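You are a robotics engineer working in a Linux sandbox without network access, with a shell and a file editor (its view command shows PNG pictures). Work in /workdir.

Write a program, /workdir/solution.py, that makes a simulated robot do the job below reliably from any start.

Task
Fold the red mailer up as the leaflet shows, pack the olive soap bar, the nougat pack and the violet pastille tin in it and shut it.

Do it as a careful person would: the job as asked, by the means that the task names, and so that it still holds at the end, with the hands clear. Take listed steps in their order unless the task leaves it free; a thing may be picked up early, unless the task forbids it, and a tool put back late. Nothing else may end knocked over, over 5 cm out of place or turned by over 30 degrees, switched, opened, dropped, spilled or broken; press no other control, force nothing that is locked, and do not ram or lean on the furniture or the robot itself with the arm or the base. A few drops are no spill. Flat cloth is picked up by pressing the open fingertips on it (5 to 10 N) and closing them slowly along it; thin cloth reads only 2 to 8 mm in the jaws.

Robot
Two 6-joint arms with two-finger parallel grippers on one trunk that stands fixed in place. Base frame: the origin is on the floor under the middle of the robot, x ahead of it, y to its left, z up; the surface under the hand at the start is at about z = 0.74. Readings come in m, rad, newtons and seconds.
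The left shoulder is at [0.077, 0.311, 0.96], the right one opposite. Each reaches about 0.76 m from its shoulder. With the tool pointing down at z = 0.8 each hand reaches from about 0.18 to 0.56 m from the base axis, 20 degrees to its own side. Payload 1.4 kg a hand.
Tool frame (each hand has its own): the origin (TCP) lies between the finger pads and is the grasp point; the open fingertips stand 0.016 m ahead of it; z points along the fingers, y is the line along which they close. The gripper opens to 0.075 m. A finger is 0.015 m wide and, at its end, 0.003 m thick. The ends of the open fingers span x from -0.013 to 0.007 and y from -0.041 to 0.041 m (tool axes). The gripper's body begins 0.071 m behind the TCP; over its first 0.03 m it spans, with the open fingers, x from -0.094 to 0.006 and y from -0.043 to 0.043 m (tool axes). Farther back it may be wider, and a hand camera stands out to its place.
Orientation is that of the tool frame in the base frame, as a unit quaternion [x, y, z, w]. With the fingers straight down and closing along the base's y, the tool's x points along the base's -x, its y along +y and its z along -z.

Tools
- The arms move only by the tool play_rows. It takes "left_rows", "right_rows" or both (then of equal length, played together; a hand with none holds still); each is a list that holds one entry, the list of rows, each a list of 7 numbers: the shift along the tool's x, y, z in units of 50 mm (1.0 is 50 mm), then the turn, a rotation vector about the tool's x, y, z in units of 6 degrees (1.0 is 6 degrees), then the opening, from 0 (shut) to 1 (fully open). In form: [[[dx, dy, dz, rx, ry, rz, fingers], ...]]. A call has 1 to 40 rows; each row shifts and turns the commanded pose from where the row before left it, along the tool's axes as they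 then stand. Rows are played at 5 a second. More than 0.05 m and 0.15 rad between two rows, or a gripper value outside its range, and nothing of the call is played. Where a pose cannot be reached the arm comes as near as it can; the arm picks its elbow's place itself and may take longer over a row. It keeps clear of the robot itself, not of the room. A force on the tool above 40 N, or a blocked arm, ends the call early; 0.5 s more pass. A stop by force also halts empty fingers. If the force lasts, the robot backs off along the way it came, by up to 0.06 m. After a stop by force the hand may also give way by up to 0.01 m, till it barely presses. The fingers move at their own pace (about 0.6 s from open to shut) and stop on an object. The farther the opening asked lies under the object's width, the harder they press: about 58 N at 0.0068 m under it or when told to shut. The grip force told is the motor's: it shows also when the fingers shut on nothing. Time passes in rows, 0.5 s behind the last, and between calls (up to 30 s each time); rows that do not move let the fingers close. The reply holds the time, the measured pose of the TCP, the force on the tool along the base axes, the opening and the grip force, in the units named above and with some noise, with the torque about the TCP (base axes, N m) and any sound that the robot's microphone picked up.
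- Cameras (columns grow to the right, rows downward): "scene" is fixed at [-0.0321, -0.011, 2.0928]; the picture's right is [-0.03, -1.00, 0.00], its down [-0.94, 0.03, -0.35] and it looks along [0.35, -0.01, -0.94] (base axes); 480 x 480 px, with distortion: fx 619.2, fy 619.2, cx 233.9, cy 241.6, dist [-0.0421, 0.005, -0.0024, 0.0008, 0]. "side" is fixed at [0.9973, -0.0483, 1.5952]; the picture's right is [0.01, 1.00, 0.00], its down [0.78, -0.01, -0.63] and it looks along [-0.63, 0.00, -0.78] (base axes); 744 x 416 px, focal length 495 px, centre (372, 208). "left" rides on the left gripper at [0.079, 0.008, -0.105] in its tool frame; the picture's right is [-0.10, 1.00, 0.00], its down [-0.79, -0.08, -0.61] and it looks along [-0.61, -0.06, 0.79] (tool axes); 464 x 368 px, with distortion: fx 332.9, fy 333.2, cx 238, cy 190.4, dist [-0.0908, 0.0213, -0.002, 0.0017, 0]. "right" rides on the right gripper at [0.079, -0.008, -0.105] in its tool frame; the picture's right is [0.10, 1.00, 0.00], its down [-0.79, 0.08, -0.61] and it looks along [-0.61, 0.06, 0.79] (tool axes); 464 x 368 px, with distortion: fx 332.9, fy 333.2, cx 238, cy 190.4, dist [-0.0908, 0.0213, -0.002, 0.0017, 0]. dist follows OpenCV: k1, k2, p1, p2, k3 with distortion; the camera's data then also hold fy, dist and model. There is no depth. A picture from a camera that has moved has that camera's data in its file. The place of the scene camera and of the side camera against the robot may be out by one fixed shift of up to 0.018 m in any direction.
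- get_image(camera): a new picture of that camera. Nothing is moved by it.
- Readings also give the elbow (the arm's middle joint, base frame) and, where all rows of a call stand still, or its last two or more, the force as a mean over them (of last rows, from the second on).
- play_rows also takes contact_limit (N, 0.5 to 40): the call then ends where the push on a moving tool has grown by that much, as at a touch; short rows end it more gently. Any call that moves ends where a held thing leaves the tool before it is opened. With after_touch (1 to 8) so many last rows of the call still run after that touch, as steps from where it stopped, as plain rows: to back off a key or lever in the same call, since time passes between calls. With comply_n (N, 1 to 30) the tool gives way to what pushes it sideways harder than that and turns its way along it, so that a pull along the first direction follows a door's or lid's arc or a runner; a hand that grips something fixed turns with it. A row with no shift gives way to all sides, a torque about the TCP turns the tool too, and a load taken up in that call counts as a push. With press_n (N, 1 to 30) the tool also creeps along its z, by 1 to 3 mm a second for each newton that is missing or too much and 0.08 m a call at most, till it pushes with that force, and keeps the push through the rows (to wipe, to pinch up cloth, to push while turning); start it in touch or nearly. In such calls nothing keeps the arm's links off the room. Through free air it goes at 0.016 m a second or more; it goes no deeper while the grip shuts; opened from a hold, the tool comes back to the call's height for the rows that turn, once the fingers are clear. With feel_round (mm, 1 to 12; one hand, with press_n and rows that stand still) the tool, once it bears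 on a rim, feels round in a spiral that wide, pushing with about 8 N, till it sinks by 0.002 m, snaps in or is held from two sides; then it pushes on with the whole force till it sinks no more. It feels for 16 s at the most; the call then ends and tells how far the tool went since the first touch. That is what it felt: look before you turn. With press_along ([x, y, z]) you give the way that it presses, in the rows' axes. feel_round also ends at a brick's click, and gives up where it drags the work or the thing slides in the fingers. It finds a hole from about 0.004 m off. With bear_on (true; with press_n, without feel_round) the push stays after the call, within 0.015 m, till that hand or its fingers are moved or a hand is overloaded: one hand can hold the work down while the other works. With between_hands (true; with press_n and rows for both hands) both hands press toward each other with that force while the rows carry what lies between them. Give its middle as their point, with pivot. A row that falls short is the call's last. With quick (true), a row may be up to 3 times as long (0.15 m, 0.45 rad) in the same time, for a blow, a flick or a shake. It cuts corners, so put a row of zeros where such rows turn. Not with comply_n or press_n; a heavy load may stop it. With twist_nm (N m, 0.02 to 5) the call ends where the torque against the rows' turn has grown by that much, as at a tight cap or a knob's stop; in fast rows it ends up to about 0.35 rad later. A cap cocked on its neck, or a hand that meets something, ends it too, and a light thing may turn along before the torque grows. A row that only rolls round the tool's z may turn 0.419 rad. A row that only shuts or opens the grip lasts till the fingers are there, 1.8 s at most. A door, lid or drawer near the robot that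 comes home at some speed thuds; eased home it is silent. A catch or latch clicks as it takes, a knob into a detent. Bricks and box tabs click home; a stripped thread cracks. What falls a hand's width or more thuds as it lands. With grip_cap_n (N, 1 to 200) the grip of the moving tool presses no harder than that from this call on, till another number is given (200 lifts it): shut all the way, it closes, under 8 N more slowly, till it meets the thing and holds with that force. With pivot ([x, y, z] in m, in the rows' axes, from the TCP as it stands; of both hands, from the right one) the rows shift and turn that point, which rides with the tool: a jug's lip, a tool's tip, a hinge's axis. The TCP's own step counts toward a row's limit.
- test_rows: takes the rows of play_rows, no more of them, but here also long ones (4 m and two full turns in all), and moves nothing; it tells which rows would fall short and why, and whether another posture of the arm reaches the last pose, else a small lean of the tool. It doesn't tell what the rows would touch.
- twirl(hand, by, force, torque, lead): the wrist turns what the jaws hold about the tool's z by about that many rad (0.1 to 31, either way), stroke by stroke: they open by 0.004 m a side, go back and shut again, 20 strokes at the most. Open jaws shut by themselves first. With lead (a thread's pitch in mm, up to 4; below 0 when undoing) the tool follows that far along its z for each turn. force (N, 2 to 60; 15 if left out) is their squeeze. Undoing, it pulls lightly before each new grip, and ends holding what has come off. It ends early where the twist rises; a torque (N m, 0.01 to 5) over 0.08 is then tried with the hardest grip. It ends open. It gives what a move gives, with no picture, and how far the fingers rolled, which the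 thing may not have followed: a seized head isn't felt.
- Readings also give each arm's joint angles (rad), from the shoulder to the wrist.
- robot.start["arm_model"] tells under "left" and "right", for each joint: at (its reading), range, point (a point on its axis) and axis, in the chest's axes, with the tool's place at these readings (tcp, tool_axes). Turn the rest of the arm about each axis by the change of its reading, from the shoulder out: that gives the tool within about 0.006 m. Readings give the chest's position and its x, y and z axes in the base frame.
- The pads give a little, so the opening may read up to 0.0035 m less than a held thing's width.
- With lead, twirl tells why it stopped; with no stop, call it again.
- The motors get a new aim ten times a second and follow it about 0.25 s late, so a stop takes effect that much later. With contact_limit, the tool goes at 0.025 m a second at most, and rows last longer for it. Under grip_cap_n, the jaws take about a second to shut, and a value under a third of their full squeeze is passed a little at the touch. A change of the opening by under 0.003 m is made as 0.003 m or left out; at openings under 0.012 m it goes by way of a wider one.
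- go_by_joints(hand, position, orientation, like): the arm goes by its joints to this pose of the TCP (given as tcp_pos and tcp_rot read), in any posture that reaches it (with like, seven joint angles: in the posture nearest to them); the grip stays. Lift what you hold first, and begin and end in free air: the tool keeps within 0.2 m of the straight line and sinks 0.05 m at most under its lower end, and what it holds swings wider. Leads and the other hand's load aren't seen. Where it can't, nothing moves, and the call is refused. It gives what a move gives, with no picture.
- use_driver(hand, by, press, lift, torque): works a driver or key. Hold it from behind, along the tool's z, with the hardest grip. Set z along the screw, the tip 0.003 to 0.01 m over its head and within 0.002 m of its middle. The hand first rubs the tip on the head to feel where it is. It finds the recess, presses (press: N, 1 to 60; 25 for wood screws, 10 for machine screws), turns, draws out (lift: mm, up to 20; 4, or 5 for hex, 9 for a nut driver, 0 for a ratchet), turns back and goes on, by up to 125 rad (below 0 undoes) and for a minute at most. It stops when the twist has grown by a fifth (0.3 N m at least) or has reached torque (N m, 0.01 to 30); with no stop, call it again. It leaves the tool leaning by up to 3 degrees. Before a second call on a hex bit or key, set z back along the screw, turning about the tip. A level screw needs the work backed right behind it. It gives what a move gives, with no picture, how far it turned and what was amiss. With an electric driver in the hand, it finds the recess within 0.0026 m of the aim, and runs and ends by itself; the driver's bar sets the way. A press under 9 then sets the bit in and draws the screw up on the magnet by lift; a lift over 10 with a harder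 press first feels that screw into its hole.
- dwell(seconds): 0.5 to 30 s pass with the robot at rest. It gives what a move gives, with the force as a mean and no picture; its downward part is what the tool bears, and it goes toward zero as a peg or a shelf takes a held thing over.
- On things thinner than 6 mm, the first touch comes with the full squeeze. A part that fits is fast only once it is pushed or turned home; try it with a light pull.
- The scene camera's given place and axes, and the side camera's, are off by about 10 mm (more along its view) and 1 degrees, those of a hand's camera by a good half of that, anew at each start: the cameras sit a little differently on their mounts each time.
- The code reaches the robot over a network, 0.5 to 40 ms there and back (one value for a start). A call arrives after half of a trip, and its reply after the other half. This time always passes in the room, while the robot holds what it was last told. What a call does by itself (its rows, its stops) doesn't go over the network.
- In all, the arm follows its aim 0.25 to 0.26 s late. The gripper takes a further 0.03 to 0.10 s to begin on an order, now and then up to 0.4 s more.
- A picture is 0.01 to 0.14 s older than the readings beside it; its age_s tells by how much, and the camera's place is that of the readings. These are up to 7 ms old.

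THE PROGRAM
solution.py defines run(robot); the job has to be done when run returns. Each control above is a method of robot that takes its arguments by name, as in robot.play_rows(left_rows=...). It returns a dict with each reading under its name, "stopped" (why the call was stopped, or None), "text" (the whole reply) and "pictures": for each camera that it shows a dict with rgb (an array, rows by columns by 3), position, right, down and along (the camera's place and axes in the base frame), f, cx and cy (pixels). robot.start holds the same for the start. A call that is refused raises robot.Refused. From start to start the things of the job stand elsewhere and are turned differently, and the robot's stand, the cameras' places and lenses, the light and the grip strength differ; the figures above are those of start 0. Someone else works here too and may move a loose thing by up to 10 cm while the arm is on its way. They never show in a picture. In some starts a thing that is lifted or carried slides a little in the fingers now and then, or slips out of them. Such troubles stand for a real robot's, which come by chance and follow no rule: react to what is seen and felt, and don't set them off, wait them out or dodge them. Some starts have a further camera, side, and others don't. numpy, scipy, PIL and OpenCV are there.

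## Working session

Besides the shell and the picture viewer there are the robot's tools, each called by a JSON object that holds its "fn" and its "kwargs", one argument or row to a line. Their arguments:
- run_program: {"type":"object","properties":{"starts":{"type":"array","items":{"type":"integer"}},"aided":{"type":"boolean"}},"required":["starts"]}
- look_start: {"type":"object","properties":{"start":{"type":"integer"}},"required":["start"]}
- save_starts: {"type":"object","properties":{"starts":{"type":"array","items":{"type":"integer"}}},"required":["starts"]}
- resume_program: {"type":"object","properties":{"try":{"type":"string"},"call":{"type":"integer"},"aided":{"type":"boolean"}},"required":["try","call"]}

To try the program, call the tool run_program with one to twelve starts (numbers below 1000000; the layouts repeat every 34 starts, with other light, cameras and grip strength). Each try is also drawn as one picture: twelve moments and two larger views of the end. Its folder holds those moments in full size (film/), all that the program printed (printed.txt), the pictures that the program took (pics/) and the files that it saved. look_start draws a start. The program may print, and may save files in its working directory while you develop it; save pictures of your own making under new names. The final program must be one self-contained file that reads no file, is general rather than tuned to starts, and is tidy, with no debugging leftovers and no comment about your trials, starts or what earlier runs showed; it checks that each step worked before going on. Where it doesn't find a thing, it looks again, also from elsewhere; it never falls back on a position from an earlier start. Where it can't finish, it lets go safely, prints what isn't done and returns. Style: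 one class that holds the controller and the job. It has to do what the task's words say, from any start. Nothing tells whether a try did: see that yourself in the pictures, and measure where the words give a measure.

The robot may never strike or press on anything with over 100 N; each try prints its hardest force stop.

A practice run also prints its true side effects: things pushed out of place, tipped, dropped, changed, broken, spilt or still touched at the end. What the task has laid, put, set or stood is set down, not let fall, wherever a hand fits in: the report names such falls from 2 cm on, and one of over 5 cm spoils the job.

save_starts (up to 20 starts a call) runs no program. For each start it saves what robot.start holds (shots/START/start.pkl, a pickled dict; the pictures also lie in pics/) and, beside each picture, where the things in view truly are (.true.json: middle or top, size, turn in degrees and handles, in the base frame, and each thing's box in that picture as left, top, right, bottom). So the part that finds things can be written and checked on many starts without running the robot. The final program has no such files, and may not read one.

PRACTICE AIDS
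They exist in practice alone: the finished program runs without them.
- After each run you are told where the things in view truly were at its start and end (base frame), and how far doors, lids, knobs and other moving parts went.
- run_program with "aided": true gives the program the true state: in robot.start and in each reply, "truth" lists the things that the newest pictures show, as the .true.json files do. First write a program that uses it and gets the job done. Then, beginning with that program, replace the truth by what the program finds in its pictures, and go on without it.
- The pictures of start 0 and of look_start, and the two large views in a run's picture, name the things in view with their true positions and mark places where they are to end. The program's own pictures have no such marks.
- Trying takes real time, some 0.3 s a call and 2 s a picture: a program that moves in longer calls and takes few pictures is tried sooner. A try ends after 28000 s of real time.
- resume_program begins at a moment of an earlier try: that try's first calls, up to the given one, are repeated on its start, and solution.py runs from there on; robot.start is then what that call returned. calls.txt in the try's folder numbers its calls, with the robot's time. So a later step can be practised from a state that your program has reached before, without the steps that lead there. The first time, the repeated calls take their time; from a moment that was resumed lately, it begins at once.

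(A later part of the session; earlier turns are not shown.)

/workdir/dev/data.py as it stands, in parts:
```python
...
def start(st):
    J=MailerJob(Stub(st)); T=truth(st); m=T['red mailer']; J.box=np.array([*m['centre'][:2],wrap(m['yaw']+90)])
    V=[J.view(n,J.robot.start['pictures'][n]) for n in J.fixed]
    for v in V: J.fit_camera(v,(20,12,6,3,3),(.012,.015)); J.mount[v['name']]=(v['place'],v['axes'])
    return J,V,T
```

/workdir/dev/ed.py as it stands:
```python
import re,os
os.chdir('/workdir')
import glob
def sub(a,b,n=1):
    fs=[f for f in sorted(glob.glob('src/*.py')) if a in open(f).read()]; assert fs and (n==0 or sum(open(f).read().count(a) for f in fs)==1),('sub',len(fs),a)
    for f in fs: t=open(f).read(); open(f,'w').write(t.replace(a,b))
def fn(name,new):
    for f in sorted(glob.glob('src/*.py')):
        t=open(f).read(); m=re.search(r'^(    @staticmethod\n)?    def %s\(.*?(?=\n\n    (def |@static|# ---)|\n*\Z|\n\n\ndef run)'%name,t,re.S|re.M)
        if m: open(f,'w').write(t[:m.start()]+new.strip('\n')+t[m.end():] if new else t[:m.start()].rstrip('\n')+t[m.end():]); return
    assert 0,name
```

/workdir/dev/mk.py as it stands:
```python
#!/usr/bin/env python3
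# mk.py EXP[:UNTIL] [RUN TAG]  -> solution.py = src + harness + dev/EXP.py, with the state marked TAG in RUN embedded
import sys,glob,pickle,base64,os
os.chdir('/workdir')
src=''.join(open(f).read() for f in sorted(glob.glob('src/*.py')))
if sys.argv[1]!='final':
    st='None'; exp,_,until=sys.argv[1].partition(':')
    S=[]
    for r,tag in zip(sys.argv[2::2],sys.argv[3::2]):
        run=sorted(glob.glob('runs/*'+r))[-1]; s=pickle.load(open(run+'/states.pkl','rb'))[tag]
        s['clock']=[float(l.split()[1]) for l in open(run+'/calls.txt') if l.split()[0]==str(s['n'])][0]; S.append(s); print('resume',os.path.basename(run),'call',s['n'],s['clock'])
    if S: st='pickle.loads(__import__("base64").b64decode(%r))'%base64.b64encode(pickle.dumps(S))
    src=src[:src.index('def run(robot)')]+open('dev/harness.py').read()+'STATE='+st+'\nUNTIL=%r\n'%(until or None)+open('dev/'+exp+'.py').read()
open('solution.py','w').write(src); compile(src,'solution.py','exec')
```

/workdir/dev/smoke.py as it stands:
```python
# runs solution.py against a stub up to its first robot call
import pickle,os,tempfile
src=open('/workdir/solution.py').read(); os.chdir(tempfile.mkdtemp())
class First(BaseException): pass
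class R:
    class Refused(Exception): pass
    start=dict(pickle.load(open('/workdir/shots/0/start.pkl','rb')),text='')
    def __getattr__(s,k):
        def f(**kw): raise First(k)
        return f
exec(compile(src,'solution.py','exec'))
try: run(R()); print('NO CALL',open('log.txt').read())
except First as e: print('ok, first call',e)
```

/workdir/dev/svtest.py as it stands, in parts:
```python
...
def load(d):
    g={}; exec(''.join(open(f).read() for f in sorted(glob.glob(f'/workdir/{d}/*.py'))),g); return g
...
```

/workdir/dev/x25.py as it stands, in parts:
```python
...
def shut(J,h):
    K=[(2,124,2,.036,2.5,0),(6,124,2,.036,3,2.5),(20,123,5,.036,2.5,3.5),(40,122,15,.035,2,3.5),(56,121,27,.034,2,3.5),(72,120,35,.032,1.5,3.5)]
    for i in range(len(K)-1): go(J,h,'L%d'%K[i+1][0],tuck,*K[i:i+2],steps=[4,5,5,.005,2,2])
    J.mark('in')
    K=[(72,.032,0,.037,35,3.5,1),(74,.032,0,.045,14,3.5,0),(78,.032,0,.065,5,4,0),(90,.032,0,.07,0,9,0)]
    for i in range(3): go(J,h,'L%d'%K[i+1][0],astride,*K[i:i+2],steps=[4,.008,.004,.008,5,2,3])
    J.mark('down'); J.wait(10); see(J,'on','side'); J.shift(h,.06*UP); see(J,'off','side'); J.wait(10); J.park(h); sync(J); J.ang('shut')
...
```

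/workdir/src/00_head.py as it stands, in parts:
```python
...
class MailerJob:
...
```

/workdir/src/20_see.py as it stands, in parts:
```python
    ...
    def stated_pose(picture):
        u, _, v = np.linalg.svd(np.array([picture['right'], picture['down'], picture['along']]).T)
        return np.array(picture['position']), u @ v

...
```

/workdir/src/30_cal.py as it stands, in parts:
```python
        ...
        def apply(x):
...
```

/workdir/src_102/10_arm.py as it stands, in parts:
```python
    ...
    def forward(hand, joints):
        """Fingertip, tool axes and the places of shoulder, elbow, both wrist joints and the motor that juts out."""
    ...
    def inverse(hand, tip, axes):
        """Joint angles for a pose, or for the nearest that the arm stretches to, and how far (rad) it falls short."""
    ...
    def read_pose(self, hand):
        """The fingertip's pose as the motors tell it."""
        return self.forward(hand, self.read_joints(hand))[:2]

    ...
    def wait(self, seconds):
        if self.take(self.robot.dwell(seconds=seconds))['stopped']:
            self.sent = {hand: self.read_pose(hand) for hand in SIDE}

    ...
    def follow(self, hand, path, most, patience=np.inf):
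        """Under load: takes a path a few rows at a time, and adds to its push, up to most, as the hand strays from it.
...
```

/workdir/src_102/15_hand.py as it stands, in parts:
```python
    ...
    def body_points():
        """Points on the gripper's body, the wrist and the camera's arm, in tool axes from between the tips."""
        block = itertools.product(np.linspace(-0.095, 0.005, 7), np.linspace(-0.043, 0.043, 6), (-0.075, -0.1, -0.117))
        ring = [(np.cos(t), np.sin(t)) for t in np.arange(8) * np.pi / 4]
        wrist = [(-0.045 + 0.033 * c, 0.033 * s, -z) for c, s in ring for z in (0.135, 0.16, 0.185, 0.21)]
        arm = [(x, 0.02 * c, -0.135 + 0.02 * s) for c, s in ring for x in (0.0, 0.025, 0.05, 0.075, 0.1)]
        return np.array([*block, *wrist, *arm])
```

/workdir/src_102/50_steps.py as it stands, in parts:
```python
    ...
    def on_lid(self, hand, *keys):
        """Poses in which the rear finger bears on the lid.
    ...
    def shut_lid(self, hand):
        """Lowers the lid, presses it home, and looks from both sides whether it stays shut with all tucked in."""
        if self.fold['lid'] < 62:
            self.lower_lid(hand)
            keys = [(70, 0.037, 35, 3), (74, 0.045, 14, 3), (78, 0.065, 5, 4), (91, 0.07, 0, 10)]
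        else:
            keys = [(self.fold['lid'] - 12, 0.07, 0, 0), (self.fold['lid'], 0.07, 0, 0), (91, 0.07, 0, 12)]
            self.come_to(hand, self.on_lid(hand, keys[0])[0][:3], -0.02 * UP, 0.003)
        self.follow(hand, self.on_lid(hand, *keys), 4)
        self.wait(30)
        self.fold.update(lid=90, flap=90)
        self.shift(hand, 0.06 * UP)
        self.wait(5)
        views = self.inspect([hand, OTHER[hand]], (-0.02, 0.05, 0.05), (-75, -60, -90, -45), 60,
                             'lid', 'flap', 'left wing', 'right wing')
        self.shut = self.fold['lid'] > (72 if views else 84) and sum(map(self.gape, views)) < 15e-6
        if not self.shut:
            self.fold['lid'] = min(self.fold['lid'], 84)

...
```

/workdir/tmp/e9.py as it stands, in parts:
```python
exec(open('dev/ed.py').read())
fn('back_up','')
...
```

```bash
cd /workdir && python3 dev/mont.py 103_start10211:636_left,640_right,654_left,657_right 103_start10213:$(ls runs/103_start10213/pics | grep -E 'left.png' | sort -n | tail -1 | sed 's/.png//'),$(ls runs/103_start10213/pics | grep -E 'right.png' | sort -n | tail -1| sed 's/.png//'); cat dev/mont.py; cat dev/inside.py; grep -h -o "red mailer lid turns[^;]*" -r runs/*/printed.txt | head
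```

```text
import sys,glob,cv2,numpy as np
T=[]
for a in sys.argv[1:]:
    r,ps=a.split(':')
    for p in ps.split(','):
        f=glob.glob(f'/workdir/runs/*{r}/pics/{p}_*.png')[0]; im=cv2.imread(f); s=min(370/im.shape[1],290/im.shape[0]); im=cv2.resize(im,None,fx=s,fy=s,interpolation=cv2.INTER_AREA)
        t=np.zeros((290,370,3),'u1'); t[:im.shape[0],:im.shape[1]]=im[:290,:370]; cv2.putText(t,r[-4:]+' '+p,(3,16),0,.6,(0,255,255),2); T.append(t)
while len(T)%4: T.append(np.zeros_like(T[0]))
cv2.imwrite('/workdir/tmp/m.png',np.vstack([np.hstack(T[i:i+4]) for i in range(0,len(T),4)]))
# inside.py RUN : the hand camera's last look into the open box, for each start
import sys,glob,os,cv2,numpy as np
tiles=[]
for d in sorted(glob.glob(f'/workdir/runs/{sys.argv[1]}_*')):
    n=d.split('start')[-1]
    fs=sorted(glob.glob(d+'/pics/*_left.png')+glob.glob(d+'/pics/*_right.png'),key=lambda f:int(os.path.basename(f).split('_')[0]))
    k=dict(a.split(':') for a in sys.argv[2:]).get(n,6)
    t=cv2.resize(cv2.imread(fs[-int(k)]),(371,294),interpolation=cv2.INTER_AREA); t=np.clip(t*1.25,0,255).astype('u1')
    cv2.putText(t,n+' '+os.path.basename(fs[-int(k)])[:-4],(3,16),0,.6,(0,255,255),2); tiles.append(t)
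while len(tiles)%4: tiles.append(np.zeros_like(tiles[0]))
cv2.imwrite('/workdir/tmp/m.png',np.vstack([np.hstack(tiles[i:i+4]) for i in range(0,len(tiles),4)]))Traceback (most recent call last):
  File "/workdir/dev/mont.py", line 6, in <module>
    f=glob.glob(f'/workdir/runs/*{r}/pics/{p}_*.png')[0]; im=cv2.imread(f); s=min(370/im.shape[1],290/im.shape[0]); im=cv2.resize(im,None,fx=s,fy=s,interpolation=cv2.INTER_AREA)
      ~~~~~~~~~~~~~~~~~~~~~~~~~~~~~~~~~~~~~~~~~~~~~~~^^^
IndexError: list index out of range
```

View /workdir/tmp/m.png

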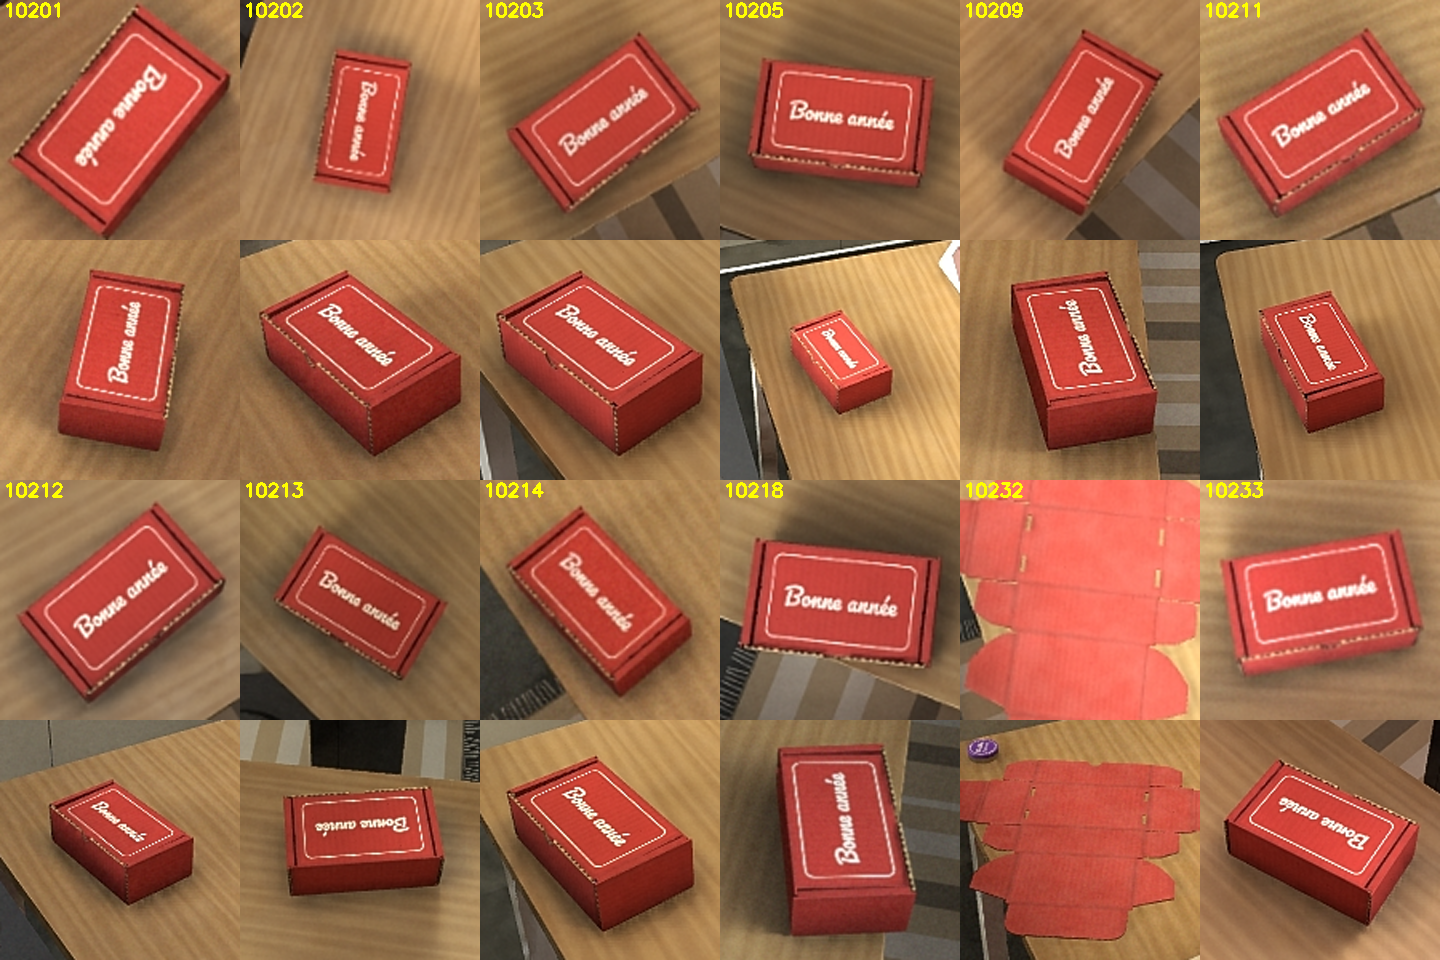

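```bash
cd /workdir && l(){ ls runs/$1/pics | grep -E "$2.png" | sort -n | tail -1 | cut -d_ -f1; }; python3 dev/mont.py 103_start10211:636,640,654,657 103_start10213:$(l 103_start10213 left),$(l 103_start10213 right) 103_start10214:$(l 103_start10214 left),$(l 103_start10214 right); for r in runs/085_* runs/086_* runs/103_*; do echo -n "$(basename $r):$(grep -c dwell $r/calls.txt)/$(awk '{if($4=="dwell" && $2-p>29) c++; p=$2} END{print c}' $r/calls.txt) "; done
```

```text
085_start3402:16/1 085_start3403:16/1 085_start3404:17/1 085_start3406:16/1 085_start3408:16/1 085_start3409:16/1 085_start3410:16/1 085_start3418:16/1 085_start3420:16/1 085_start3422:17/1 085_start3428:16/1 085_start3432:16/1 086_start6801:18/2 086_start6805:18/1 086_start6807:16/1 086_start6811:16/1 086_start6812:16/1 086_start6813:16/1 086_start6814:0/ 086_start6815:16/1 086_start6816:16/1 086_start6817:16/1 086_start6819:16/1 086_start6833:0/ 103_start10201:17/1 103_start10202:16/1 103_start10203:16/1 103_start10205:16/1 103_start10209:16/1 103_start10211:18/2 103_start10212:16/1 103_start10213:16/1 103_start10214:16/1 103_start10218:16/1 103_start10232:0/ 103_start10233:16/1 
```

View /workdir/tmp/m.png

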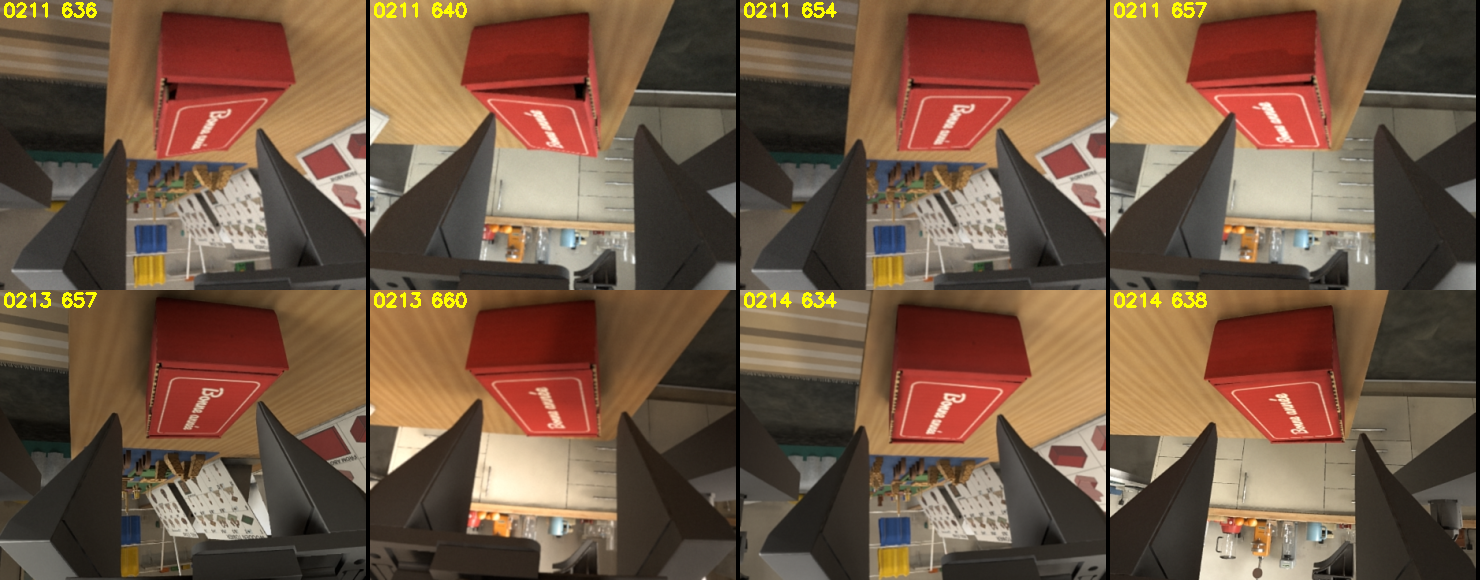

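```bash
cd /workdir && cat > solution.py <<'EOF'
import numpy as np
from scipy.spatial.transform import Rotation
def run(robot):
    robot.dwell(seconds=30)
    s = robot.dwell(seconds=30)
    up = Rotation.from_quat(s['left_tcp_rot']).inv().apply([0, 0, 0.4])
    robot.play_rows(left_rows=[[[*map(float, up), 0, 0, 0, 0.07 / 0.075]] * 7])
    robot.dwell(seconds=30)
    robot.get_image(camera='side')
EOF
sed -n '/def wait/,/^$/p;/def settle/,/^$/p;/def catch_up/,/^$/p' src/1*.py; cat src/17_route.py; ls runs/103_start10233/pics | grep png | sort -n | tr '\n' ' ' | sed 's/.png//g'
```

```text
    def wait(self, seconds):
        if self.take(self.robot.dwell(seconds=seconds))['stopped']:
            self.sent = {hand: self.read_pose(hand) for hand in SIDE}

    def settle(self, hand, within=0.0012):
        """In free air: trims the command, joint by joint, till the hand has truly come to its goal."""
        tip, axes = self.goal[hand][:2]
        wanted, before = self.motor_joints(hand, tip, axes)[0], np.inf
        for _ in range(5):
            miss, joints = np.linalg.norm(tip - self.pose(hand)[0]), self.read_joints(hand)
            if miss < within or np.linalg.norm(self.force(hand)) > (4 if miss > 0.025 else 12):
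                break
            if miss > 0.025:
                self.sent[hand], self.trim[hand] = self.read_pose(hand), np.zeros(6)
            else:
                stuck = np.abs(joints - before) < 0.0015
                step = wanted - joints + stuck * np.clip(wanted - joints, -0.006, 0.006)
                self.trim[hand] = (self.trim[hand] + step) / max(np.abs(self.trim[hand] + step).max() / 0.05, 1)
            before = joints
            self.play({hand: [self.goal[hand]]})
        if np.linalg.norm(tip - self.pose(hand)[0]) > within + 0.007:
            raise Hindered(f'the {hand} hand does not get to its place')

    def catch_up(self, hand, way, most=8.0):
        """Under load: pushes harder along a way till the hand is at its goal."""
        for _ in range(3):
            lag, force = self.lag(hand) @ way, self.goal[hand][3]
            if abs(lag) < 0.003 or (force @ way) * np.sign(lag) >= most:
                break
            self.move(hand, (None, None, None, force + way * np.clip(180 * lag, -3, 3)))


    # ------------------------------------------------------------------ finding a way

    def card_points(self, box=None, fold=None):
        """Points all over the mailer."""
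        flat = {name: np.linspace(rim, rim.mean(axis=0), 12).reshape(-1, 3) for name, (rim, _) in self.rim.items()}
        return np.vstack([flat[name] @ axes.T + origin for name, (axes, origin) in self.frames(box, fold).items()])

    @staticmethod
    def free_space(*things):
        """A function that tells how far points are from the robot's trunk and from things given as points."""
        cell, corner, shape = 0.008, np.array([0.0, -0.72, TABLE]), (110, 180, 44)

        def cells(points):
            indices = np.clip(np.round((points - corner) / cell).astype(int), 0, np.array(shape) - 1)
            return tuple(np.moveaxis(indices, -1, 0))

        free = np.ones(shape, bool)
        free[cells(np.vstack(things))] = free[:21, 36:145, 10:17] = False
        distance = distance_transform_edt(free, sampling=cell).astype('f')
        return lambda points: distance[cells(points)]

    def surroundings(self, without=None):
        """The free space round the mailer, the goods but one, and all else."""
        return self.free_space(self.clutter(without), self.card_points())

    def ease(self, hand, tip, axes, space):
        """How easily (rad) a hand takes poses; below zero where it can't, or where its body would touch something."""
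        joints, room = self.motor_joints(hand, tip, axes)
        body = tip[..., None, :] + self.body_points()[::2] @ np.swapaxes(axes, -1, -2)
        links = self.forward(hand, joints + self.offset[hand])[2][..., 2:, :]
        clear = np.minimum(space(body).min(axis=-1), space(links).min(axis=-1) - 0.04)
        return np.min([room, 12 * (clear - 0.007), 50 * (body[..., 2].min(axis=-1) - TABLE - 0.004)], axis=0)

    def apart(self, joints):
        """How far the two arms keep from each other at these angles of their motors."""
        (left, radii), (right, _) = (self.bulk(hand, joints[hand]) for hand in SIDE)
        gaps = np.linalg.norm(left[..., :, None, :] - right[..., None, :, :], axis=-1) - radii[:, None] - radii
        return gaps.min(axis=(-1, -2))

    def bulk(self, hand, joints):
        """Centres and radii of the balls by which the robot keeps its arms apart."""
        tip, axes, chain = self.forward(hand, joints)
        on_hand = np.array([(-0.045, 0, -0.13), (-0.045, 0, -0.09), (-0.08, 0, -0.09), (-0.01, 0, -0.09),
                            (0.04, 0, -0.13), (0.08, 0, -0.125), (-0.02, 0, -0.045), (0, 0, -0.01)])
        centres = np.concatenate([ON_ARM @ chain, tip[..., None, :] + on_hand @ np.swapaxes(axes, -1, -2)], axis=-2)
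        return centres, np.array([40, 40, 40, 68, 68, 37, 53, 53, 30, 30, 18, 18, 22, 16]) / 1000

    def clearance(self, hand, joints, opening, space):
        """How far the arm keeps from everything at each set of the motors' angles, limits of the joints included."""
        shift, tilt = self.base[hand]
        tip, axes, chain = self.forward(hand, joints + self.offset[hand])
        shell = np.vstack([self.finger_points(opening)[::13], self.body_points()[::3]])
        if self.load and self.load.hand == hand:
            shell = np.vstack([shell, self.load.underside[::2]])
        points = (tip[..., None, :] + shell @ np.swapaxes(axes, -1, -2)) @ tilt.T + shift
        links = ON_ARM @ chain @ tilt.T + shift
        mine, radii = self.bulk(hand, joints)
        apart = self.apart({hand: joints, OTHER[hand]: self.inverse(OTHER[hand], *self.sent[OTHER[hand]])[0]})
        upper_arm = np.linspace(chain[..., 0, :], chain[..., 1, :], 4, axis=-2)
        folded = np.linalg.norm(mine[..., 6:, None, :] - upper_arm[..., None, :, :], axis=-1) - radii[6:, None] - 0.04
        room = np.minimum(joints - JOINT_LOW, JOINT_HIGH - joints).min(axis=-1)
        return np.min([space(points).min(axis=-1), points[..., 2].min(axis=-1) - TABLE, apart, 0.015 + room / 3,
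                       space(links).min(axis=-1) - 0.04, folded.min(axis=(-1, -2))], axis=0)

    def route(self, hand, end, margin=0.04):
        """Poses along a smooth way through the joints to a pose, bent so that it keeps clear, and a load low."""
        first, last = (self.motor_joints(hand, *pose[:2])[0] for pose in (self.goal[hand], end))
        space, opening = self.surroundings(), max(self.goal[hand][2], end[2])
        t = np.linspace(0, 1, 31)[:, None]
        bows = np.sin(np.pi * t * [1, 2, 3]) / [1, 2, 3]

        def judge(bends):
            ways = first + t * (last - first) + bows @ bends
            steps = np.linalg.norm(np.gradient(ways, axis=-2) * [1, 1, 1, 0.5, 0.4, 0.2], axis=-1)
            clear = self.clearance(hand, ways, opening, space)
            high = np.maximum(self.forward(hand, ways)[0][..., 2] - TABLE - 0.11, 0) * bool(self.load)
            near = np.maximum(1 - clear / margin, 0) ** 3
            return ways, (steps + 400 * (steps + 0.02) * near + 4 * high).sum(axis=-1), clear

        way, cost, clear = judge(np.zeros((3, 6)))
        wanted = np.minimum(min(clear[0], clear[-1]) - 0.004 + 0.3 * np.minimum(t, 1 - t)[:, 0], 0.7 * margin)
        for spread in (0.25, 0.45, 0.7):
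            if (clear >= wanted).all():
                break
            mean = np.zeros((3, 6))
            for _ in range(7):
                trials = np.vstack([mean + spread * self.chance.normal(size=(79, 3, 6)), [mean]])
                ways, costs, clears = judge(trials)
                best = np.argsort(costs)[:10]
                mean, spread = trials[best].mean(axis=0), 0.02 + trials[best].std(axis=0)
                if costs[best[0]] < cost:
                    way, cost, clear = ways[best[0]], costs[best[0]], clears[best[0]]
        if clear.min() < min(0.008, clear[0] - 0.005, clear[-1] - 0.005):
            raise Hindered(f'the {hand} hand finds no clear way')
        poses = [self.true_pose(hand, joints) for joints in way]
        pace = np.cumsum([0] + [max(np.linalg.norm(b[0] - a[0]) / np.clip(gap, 0.02, 0.04),
                                    np.linalg.norm(spin_of(a[1].T @ b[1])) / 0.13, 1e-6)
                                for a, b, gap in zip(poses, poses[1:], clear)])
        marks = np.linspace(0, pace[-1], int(pace[-1]) + 2)[1:]
        return [(*self.true_pose(hand, joints), end[2], FREE)
                for joints in np.array([np.interp(marks, pace, column) for column in way.T]).T]

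    def travel(self, hand, pose, approach=FREE):
        """Goes by a clear way to where the approach begins, and from there straight on to a pose."""
        tips = np.linspace(pose[0] - approach, pose[0], 2 + int(np.linalg.norm(approach) / 0.02))
        self.play({hand: self.route(hand, (tips[0], *pose[1:])) + [(tip, *pose[1:3]) for tip in tips]})

    def park(self, *hands):
        """Takes hands out of the way, and far round where a fixed camera looks in from their side."""
        for hand in hands:
            s = SIDE[hand]
            swing = turn('z', 80 * s * any(s * self.mount[name][0][1] > 0.35 for name in self.fixed))
            place = [0.06, 0.3 * s, 0.97] + swing @ [0.19, 0.14 * s, 0]
            if np.linalg.norm(self.goal[hand][0] - place) > 0.001:
                self.travel(hand, (place, swing @ TOOL_DOWN, self.goal[hand][2]))
                self.take_up_slack(hand)
000_left 000_right 000_scene 000_side 004_scene 005_side 008_left 010_left 013_left 015_left 018_left 020_left 024_right 027_right 029_right 032_right 034_right 037_right 039_scene 040_side 041_scene 042_side 043_scene 044_side 045_scene 046_side 049_left 067_scene 068_side 072_scene 073_side 084_scene 085_side 086_scene 087_side 088_scene 089_side 090_scene 091_side 095_scene 096_side 100_scene 101_side 104_scene 105_side 107_scene 108_side 110_scene 111_side 113_scene 114_side 116_scene 117_side 119_scene 120_side 122_scene 123_side 125_scene 126_side 128_scene 129_side 137_scene 138_side 142_scene 143_side 149_scene 150_side 153_scene 154_side 156_scene 157_side 159_scene 160_side 162_scene 163_side 168_scene 169_side 172_scene 173_side 196_scene 197_side 199_scene 200_side 205_scene 206_side 208_scene 209_side 222_scene 223_side 225_scene 226_side 229_scene 230_side 246_left 248_scene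 249_side 252_scene 253_side 256_scene 257_side 273_right 275_scene 276_side 280_scene 281_side 284_scene 285_side 296_scene 297_side 305_scene 306_side 323_scene 324_side 325_right 335_scene 336_side 337_scene 338_side 340_right 359_scene 360_side 363_scene 364_side 367_scene 368_side 379_scene 380_side 396_scene 397_side 398_left 407_scene 408_side 410_scene 411_side 416_scene 417_side 418_scene 419_side 421_right 427_scene 428_side 429_scene 430_side 431_scene 432_side 434_left 436_scene 437_side 438_scene 439_side 441_right 453_scene 454_side 455_scene 456_side 457_scene 458_side 460_left 462_scene 463_side 464_scene 465_side 467_right 472_scene 473_side 485_right 487_scene 488_side 489_scene 490_side 492_right 500_scene 501_side 511_right 513_scene 514_side 515_scene 516_side 518_left 524_scene 525_side 533_left 535_scene 536_side 539_scene 540_side 543_scene 544_side 570_left 572_scene 573_side 577_scene 578_side 581_scene 582_side 608_right 611_scene 612_side 615_scene 616_side 621_scene 622_side 624_scene 625_side 635_left 637_scene 638_side 642_scene 643_side 664_left 668_right 670_scene 671_side 
```

{"fn": "resume_program", "kwargs": {
  "try": "103_start10211",
  "call": 600
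}}

```text
start 10211: the program ran to its end; ended at 1262 s after 5 calls; force stops 0; side effects: none; picture: runs/108_start10211/film.png
truly, at the start (base frame, m): red mailer middle [0.531, -0.088, 0.741], turned 73.0 degrees; olive soap bar middle [0.451, 0.244, 0.748], turned -168.0 degrees; red mailer inside top [0.527, -0.087, 0.743], turned 73.0 degrees; nougat pack middle [0.359, -0.323, 0.748], turned -116.0 degrees; violet pastille tin middle [0.354, 0.169, 0.748], turned 8.0 degrees; red mailer left lid wing middle [0.338, -0.139, 0.741], turned to 0.0 degrees (shut 90.0, open 0.0); red mailer left back ear middle [0.417, -0.172, 0.741], turned to 0.0 degrees (shut 90.0, open 0.0); red mailer left wall top middle [0.484, -0.241, 0.741], turned to 0.0 degrees (shut 90.0, open 0.0); red mailer left outer wall middle [0.494, -0.207, 0.741], turned to -0.0 degrees (shut 90.0, open 0.0); red mailer lid middle [0.368, -0.038, 0.741], turned to -0.0 degrees (shut 90.0, open 0.0); red mailer left inner wall middle [0.474, -0.273, 0.741], turned to 0.0 degrees (shut 90.0, open 0.0); red mailer back wall middle [0.449, -0.063, 0.741], turned to -0.0 degrees (shut 90.0, open 0.0); red mailer tuck flap middle [0.292, -0.015, 0.741], turned to -0.0 degrees (shut 90.0, open 0.0); small tower leg middle [0.349, -0.414, 0.766], turned -90.0 degrees; red mailer right lid wing middle [0.399, 0.062, 0.741], turned to 0.0 degrees (shut 90.0, open 0.0); red mailer left front ear middle [0.578, -0.221, 0.741], turned to -0.0 degrees (shut 90.0, open 0.0)
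truly, at the end (base frame, m): red mailer middle [0.386, -0.006, 0.741], turned -81.0 degrees; olive soap bar middle [0.381, 0.04, 0.751], turned -81.0 degrees; red mailer inside top [0.39, -0.006, 0.743], turned -81.0 degrees; violet pastille tin middle [0.375, -0.041, 0.752], turned 56.0 degrees; red mailer lid middle [0.386, -0.006, 0.804], turned to 89.4 degrees (shut 90.0, open 0.0); red mailer left wall top middle [0.371, 0.083, 0.804], turned to 91.6 degrees (shut 90.0, open 0.0); red mailer tuck flap middle [0.335, -0.014, 0.775], turned to 90.3 degrees (shut 90.0, open 0.0); red mailer front wall middle [0.332, -0.015, 0.773], turned to 89.1 degrees (shut 90.0, open 0.0); red mailer left lid wing middle [0.373, 0.074, 0.781], turned to 92.3 degrees (shut 90.0, open 0.0); red mailer left front ear middle [0.341, 0.078, 0.772], turned to 89.5 degrees (shut 90.0, open 0.0); red mailer left inner wall middle [0.372, 0.079, 0.773], turned to 87.7 degrees (shut 90.0, open 0.0); red mailer left outer wall middle [0.371, 0.086, 0.773], turned to 89.6 degrees (shut 90.0, open 0.0); red mailer right wall top middle [0.4, -0.095, 0.805], turned to 83.5 degrees (shut 90.0, open 0.0); red mailer left back ear middle [0.401, 0.087, 0.771], turned to 89.5 degrees (shut 90.0, open 0.0); red mailer back wall middle [0.438, 0.002, 0.773], turned to 91.2 degrees (shut 90.0, open 0.0); red mailer right lid wing middle [0.398, -0.086, 0.781], turned to 93.4 degrees (shut 90.0, open 0.0)
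truly, parts that move: red mailer left lid wing turns from 90 (shut) to 0 (open) degrees: 0 at the start, 0 to 154.6 on the way, 92.3 at the end; red mailer left back ear turns from 90 (shut) to 0 (open) degrees: 0 at the start, -18.1 to 138.3 on the way, 89.5 at the end; red mailer left wall top turns from 90 (shut) to 0 (open) degrees: 0 at the start, -0.2 to 98.1 on the way, 91.6 at the end; red mailer left outer wall turns from 90 (shut) to 0 (open) degrees: -0 at the start, -0 to 90.4 on the way, 89.6 at the end; red mailer lid turns from 90 (shut) to 0 (open) degrees: -0 at the start, -3.5 to 90.1 on the way, 89.4 at the end; red mailer left inner wall turns from 90 (shut) to 0 (open) degrees: 0 at the start, 0 to 116 on the way, 87.7 at the end; red mailer back wall turns from 90 (shut) to 0 (open) degrees: -0 at the start, -0 to 144.2 on the way, 91.2 at the end; red mailer tuck flap turns from 90 (shut) to 0 (open) degrees: -0 at the start, -0 to 134.8 on the way, 90.3 at the end
```

```bash
cd /workdir && cat > tmp/e.py <<'EOF'
exec(open('dev/ed.py').read())
sub('''        self.follow(hand, self.on_lid(hand, *keys), 4)
        self.wait(30)
''','''        self.follow(hand, self.on_lid(hand, *keys), 4)
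        for _ in range(3):
            self.wait(30)
''')
sub('''"""Lowers the lid, presses it home, and looks from both sides whether it stays shut with all tucked in."""''',
'''"""Lowers the lid, holds it home till its crease has set, and looks from both sides whether it stays shut."""''')
EOF
python3 tmp/e.py && python3 dev/mk.py final && export OMP_NUM_THREADS=1 && python3 dev/smoke.py; awk '$1>=385 && $1<=440' runs/103_start10233/calls.txt | sed 's/play_rows/p/;s/get_image/I/;s/ s / /' | tr '\n' ';'; python3 dev/mont.py 103_start10233:416,417,421,427,428,429,434,436,437,441,453,460
```

```text
ok, first call play_rows
385 793.0 p;386 795.1 p;387 801.4 p;388 801.4 I;389 801.5 I;390 801.8 I;391 801.9 I;392 809.0 p;393 809.0 I;394 810.1 p;395 811.4 p;396 813.1 p;397 814.3 p;398 820.8 p;399 820.9 I;400 820.9 I;401 821.8 I;402 821.9 I;403 822.4 I;404 822.5 I;405 829.1 p;406 829.1 I;407 834.8 p;408 834.8 I;409 834.9 I;410 835.6 I;411 835.7 I;412 842.5 p;413 842.6 I;414 843.7 p;415 844.6 p;416 845.5 p;417 846.3 p;418 847.0 p;419 847.7 p;420 849.2 p;421 850.5 p;422 852.2 p;423 853.4 p;424 859.5 p;425 859.5 I;426 859.6 I;427 860.5 I;428 860.5 I;429 861.1 I;430 861.1 I;431 867.7 p;432 867.7 I;433 873.5 p;434 873.5 I;435 873.5 I;436 874.3 I;437 874.3 I;438 881.6 p;439 881.6 I;440 882.7 p;
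```

View /workdir/tmp/m.png

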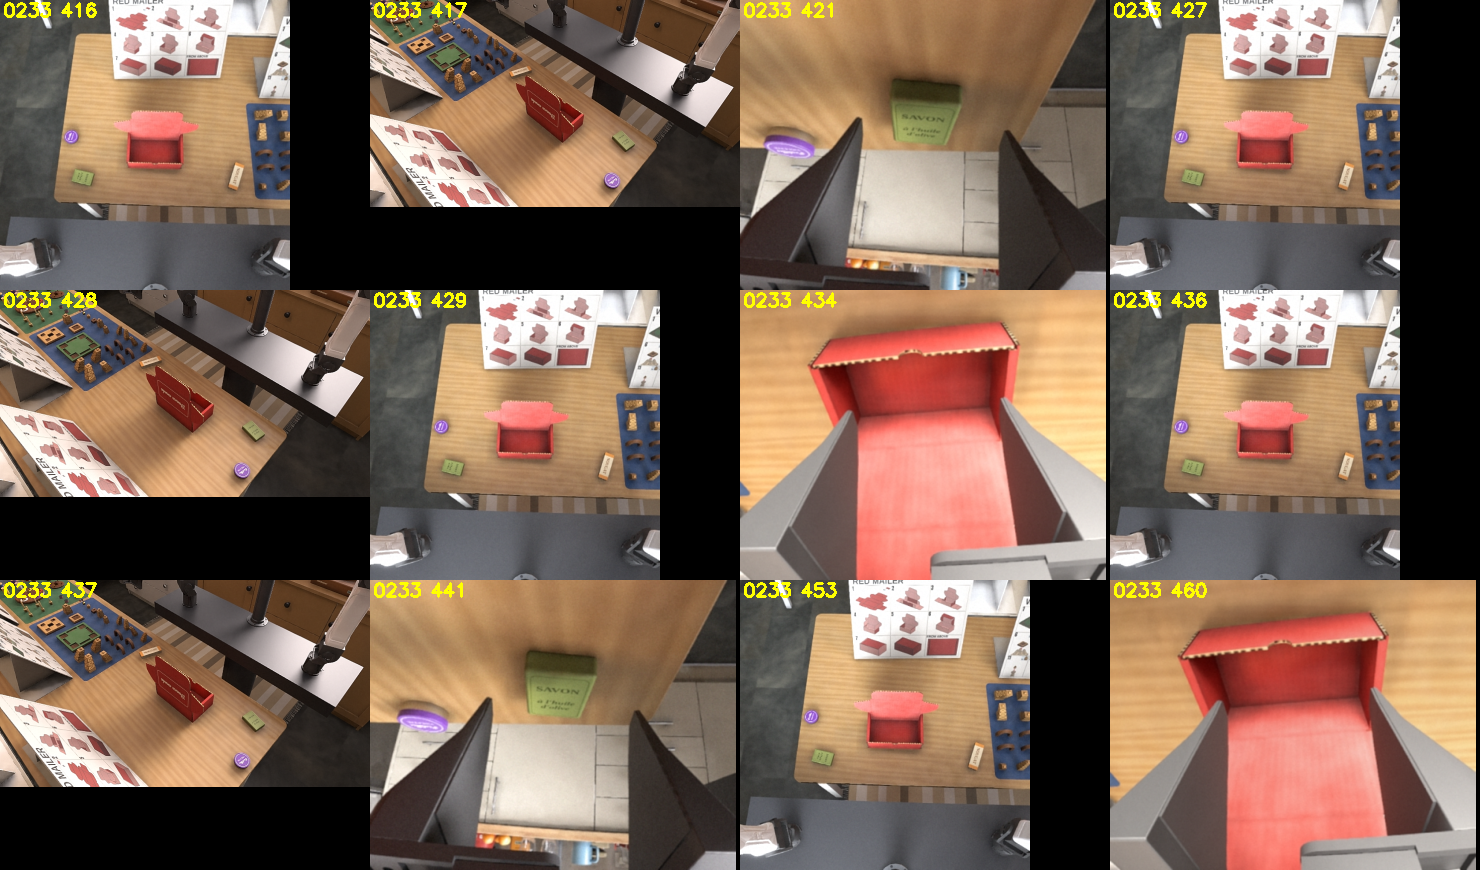

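```bash
cd /workdir && awk '$1>=438 && $1<=470' runs/103_start10233/calls.txt | sed 's/play_rows/p/;s/get_image/I/;s/ s / /' | tr '\n' ';'; echo; ls runs/103_start10233/film | tr '\n' ' '; sed -n '/def forward/,/def motor_joints/p' src/10_arm.py | head -80; sed -n '/def body_points/,/^$/p' src/*.py; cat > tmp/q.py <<'EOF'
import sys,glob,pickle,json,numpy as np
exec(''.join(open(f).read() for f in sorted(glob.glob('/workdir/src/*.py'))))
np.set_printoptions(precision=3,suppress=True,linewidth=200)
st,views=pickle.load(open('/workdir/tmp/sv_10233.pkl','rb')); j=MailerJob.__new__(MailerJob); j.__dict__.update(st)
S=pickle.load(open('/workdir/shots/10233/start.pkl','rb')); j.reading=S
tip,tool=j.read_pose('right'); pl,ax=j.stated_pose(S['pictures']['right']); M=(tool.T@(pl-tip),tool.T@ax)
for k in (421,441,467):
    p=json.load(open(f'/workdir/runs/103_start10233/pics/{k}_right.json')); pl,ax=j.stated_pose(p); tool=ax@M[1].T; tip=pl-tool@M[0]
    q=j.inverse('right',tip,tool)[0]; print(k,'tip',tip,'z',tool[:,2],'x',tool[:,0],'q',q); print(j.forward('right',q)[2])
    t2=tip+tool@[-.012,0,.06]; q=j.inverse('right',t2,tool)[0]; print('  grasp',t2,q); print(j.forward('right',q)[2])
    b=t2+j.body_points()@tool.T; print('  body min z',b[b[:,2].argmin()],'min x',b[b[:,0].argmin()])
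EOF
python3 tmp/q.py
```

```text
438 881.6 p;439 881.6 I;440 882.7 p;441 884.5 p;442 887.2 p;443 888.3 p;444 888.3 I;445 888.4 I;446 894.0 p;447 898.4 p;448 899.1 p;449 899.8 p;450 900.6 p;451 902.5 p;452 903.2 p;453 904.8 p;454 905.7 p;455 908.2 p;456 912.9 p;457 912.9 I;458 916.9 p;459 916.9 I;460 917.0 I;461 917.9 I;462 918.0 I;463 921.9 p;464 921.9 I;465 923.0 p;466 923.8 p;467 924.5 p;468 925.2 p;469 927.0 p;470 929.7 p;
00_0s.png 01_157s.png 02_315s.png 03_661s.png 04_789s.png 05_860s.png 06_917s.png 07_957s.png 08_1003s.png 09_1136s.png 10_1205s.png 11_1289s.png     def forward(hand, joints):
        """Fingertip, tool axes and the places of shoulder, elbow, both wrist joints and the motor that juts out."""
        s, joints = SIDE[hand], np.moveaxis(joints, -1, 0)
        axes = about(2, -s * joints[0])
        shoulder = np.array([0.06, 0.3 * s, 0.96]) + axes @ [0.02, 0, 0]
        axes = axes @ about(1, joints[1])
        elbow = shoulder + axes @ [0, 0, 0.264]
        axes = axes @ about(1, joints[2] - np.pi / 2)
        knuckle = elbow + axes @ [0.245, 0, 0.06]
        axes = axes @ about(1, joints[3] - np.pi / 2)
        wrist, motor = knuckle + axes @ [0, 0, -0.074], knuckle + axes @ [0.085, 0, -0.074]
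        axes = axes @ about(0, s * (joints[4] - np.pi / 2)) @ about(2, s * joints[5]) @ TOOL_DOWN
        return wrist + axes @ WRIST_TO_TIP, axes, np.stack([shoulder, elbow, knuckle, wrist, motor], axis=-2)

    @staticmethod
    def inverse(hand, tip, axes):
        """Joint angles for a pose, or for the nearest that the arm stretches to, and how far (rad) it falls short."""
        s, crook = SIDE[hand], np.arctan2(0.06, 0.245)
        x, y, z = np.moveaxis(tip - axes @ WRIST_TO_TIP - [0.06, 0.3 * s, 0.96], -1, 0)
        swing = np.arctan2(y, x)
        rest = about(2, -swing) @ axes @ TOOL_DOWN
        pitch = np.arctan2(rest[..., 0, 2], rest[..., 2, 2])
        lean = -np.arcsin(np.clip(rest[..., 1, 2], -1, 1))
        roll = np.arctan2(rest[..., 1, 0], rest[..., 1, 1])
        out, up = np.hypot(x, y) - 0.02 + 0.074 * np.sin(pitch), z + 0.074 * np.cos(pitch)
        upper, lower = 0.264, np.hypot(0.245, 0.06)
        cosine = (out ** 2 + up ** 2 - upper ** 2 - lower ** 2) / (2 * upper * lower)
        bend = np.arccos(np.clip(cosine, -1, np.cos(JOINT_LOW[2] - crook)))
        lift = np.arctan2(out, up) - np.arctan2(lower * np.sin(bend), upper + lower * np.cos(bend))
        joints = [-s * swing, lift, bend + crook, pitch + np.pi - lift - bend - crook, np.pi / 2 + s * lean, s * roll]
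        return np.stack(joints, axis=-1), 3 * np.abs(cosine - np.cos(bend))

    def levers(self, hand, joints):
        """How the fingertip moves (m per rad) with each joint."""
        tips = self.forward(hand, joints[..., None, :] + 1e-5 * np.eye(7, 6, -1))[0]
        return (tips[..., 1:, :] - tips[..., :1, :]) / 1e-5

    def sag(self, hand, joints):
        """How far the links hang beyond their motors under their own weight."""
        _, axes, chain = self.forward(hand, joints)
        chain[..., 4, :] = chain[..., 3, :] + axes @ [0.02, 0, 0.12]
        out = (chain * about(2, -SIDE[hand] * joints[..., 0])[..., None, :, 0]).sum(axis=-1)
        centres, torque = (out[..., :-1] + out[..., 1:]) / 2, np.zeros(joints.shape)
        for i in range(3):
            torque[..., i + 1] = 9.81 * (centres[..., i:] - out[..., i, None]) @ LINK_MASS[i:]
        return JOINT_GIVE * torque

    def read_joints(self, hand):
        return np.delete(self.reading[f'{hand}_joint angles'], 2)

    def read_pose(self, hand):
        """The fingertip's pose as the motors tell it."""
        return self.forward(hand, self.read_joints(hand))[:2]

    def true_pose(self, hand, joints):
        """The fingertip's true pose at these angles of the motors."""
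        tip, axes, _ = self.forward(hand, joints + self.offset[hand] + self.sag(hand, joints))
        shift, tilt = self.base[hand]
        return shift + tilt @ tip, tilt @ axes

    def pose(self, hand):
        return self.true_pose(hand, self.read_joints(hand))

    def motor_joints(self, hand, tip, axes):
    def body_points():
        """Points on the gripper's body, the wrist and the camera's arm, in tool axes from between the tips."""
        block = itertools.product(np.linspace(-0.095, 0.005, 7), np.linspace(-0.043, 0.043, 6), (-0.075, -0.1, -0.117))
        ring = [(np.cos(t), np.sin(t)) for t in np.arange(8) * np.pi / 4]
        wrist = [(-0.045 + 0.033 * c, 0.033 * s, -z) for c, s in ring for z in (0.135, 0.16, 0.185, 0.21)]
        arm = [(x, 0.02 * c, -0.135 + 0.02 * s) for c, s in ring for x in (0.0, 0.025, 0.05, 0.075, 0.1)]
        return np.array([*block, *wrist, *arm])

421 tip [0.294 0.222 0.794] z [ 0.129  0.557 -0.821] x [-0.14  -0.809 -0.571] q [ 1.128  0.913  1.266  0.365  1.449 -0.224]
[[ 0.069 -0.282  0.96 ]
 [ 0.158 -0.093  1.121]
 [ 0.259  0.119  1.031]
 [ 0.277  0.157  0.97 ]
 [ 0.307  0.221  1.017]]
  grasp [0.303 0.265 0.752] [ 1.146  1.188  0.905  0.449  1.459 -0.209]
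[[ 0.068 -0.282  0.96 ]
 [ 0.169 -0.059  1.059]
 [ 0.269  0.162  0.988]
 [ 0.286  0.2    0.927]
 [ 0.315  0.264  0.975]]
  body min z [0.275 0.12  0.789] min x [0.245 0.204 0.844]
441 tip [0.297 0.223 0.799] z [ 0.13   0.568 -0.812] x [-0.142 -0.8   -0.583] q [ 1.121  0.903  1.27   0.357  1.441 -0.224]
[[ 0.069 -0.282  0.96 ]
 [ 0.159 -0.095  1.123]
 [ 0.261  0.117  1.034]
 [ 0.28   0.155  0.973]
 [ 0.31   0.218  1.022]]
  grasp [0.307 0.267 0.757] [ 1.14   1.179  0.909  0.442  1.451 -0.208]
[[ 0.068 -0.282  0.96 ]
 [ 0.17  -0.06   1.061]
 [ 0.272  0.16   0.992]
 [ 0.289  0.199  0.932]
 [ 0.318  0.262  0.98 ]]
  body min z [0.277 0.121 0.792] min x [0.249 0.204 0.848]
467 tip [0.299 0.224 0.805] z [ 0.136  0.577 -0.805] x [-0.138 -0.794 -0.592] q [ 1.119  0.894  1.269  0.356  1.441 -0.226]
[[ 0.069 -0.282  0.96 ]
 [ 0.159 -0.097  1.125]
 [ 0.262  0.116  1.038]
 [ 0.281  0.155  0.978]
 [ 0.311  0.217  1.028]]
  grasp [0.309 0.269 0.764] [ 1.138  1.17   0.906  0.441  1.452 -0.211]
[[ 0.068 -0.282  0.96 ]
 [ 0.17  -0.061  1.063]
 [ 0.272  0.16   0.997]
 [ 0.291  0.199  0.937]
 [ 0.319  0.262  0.987]]
  body min z [0.28  0.123 0.797] min x [0.25  0.205 0.854]
```

```bash
cd /workdir && cat > solution.py <<'EOF'
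def run(robot):
    s = robot.start
    print({k: v for k, v in s.items() if k.startswith('right')})
    print(s['text'][:600])
    for c in ('scene', 'side', 'right', 'left'):
        robot.get_image(camera=c)
EOF
```

```text
(no output)
```

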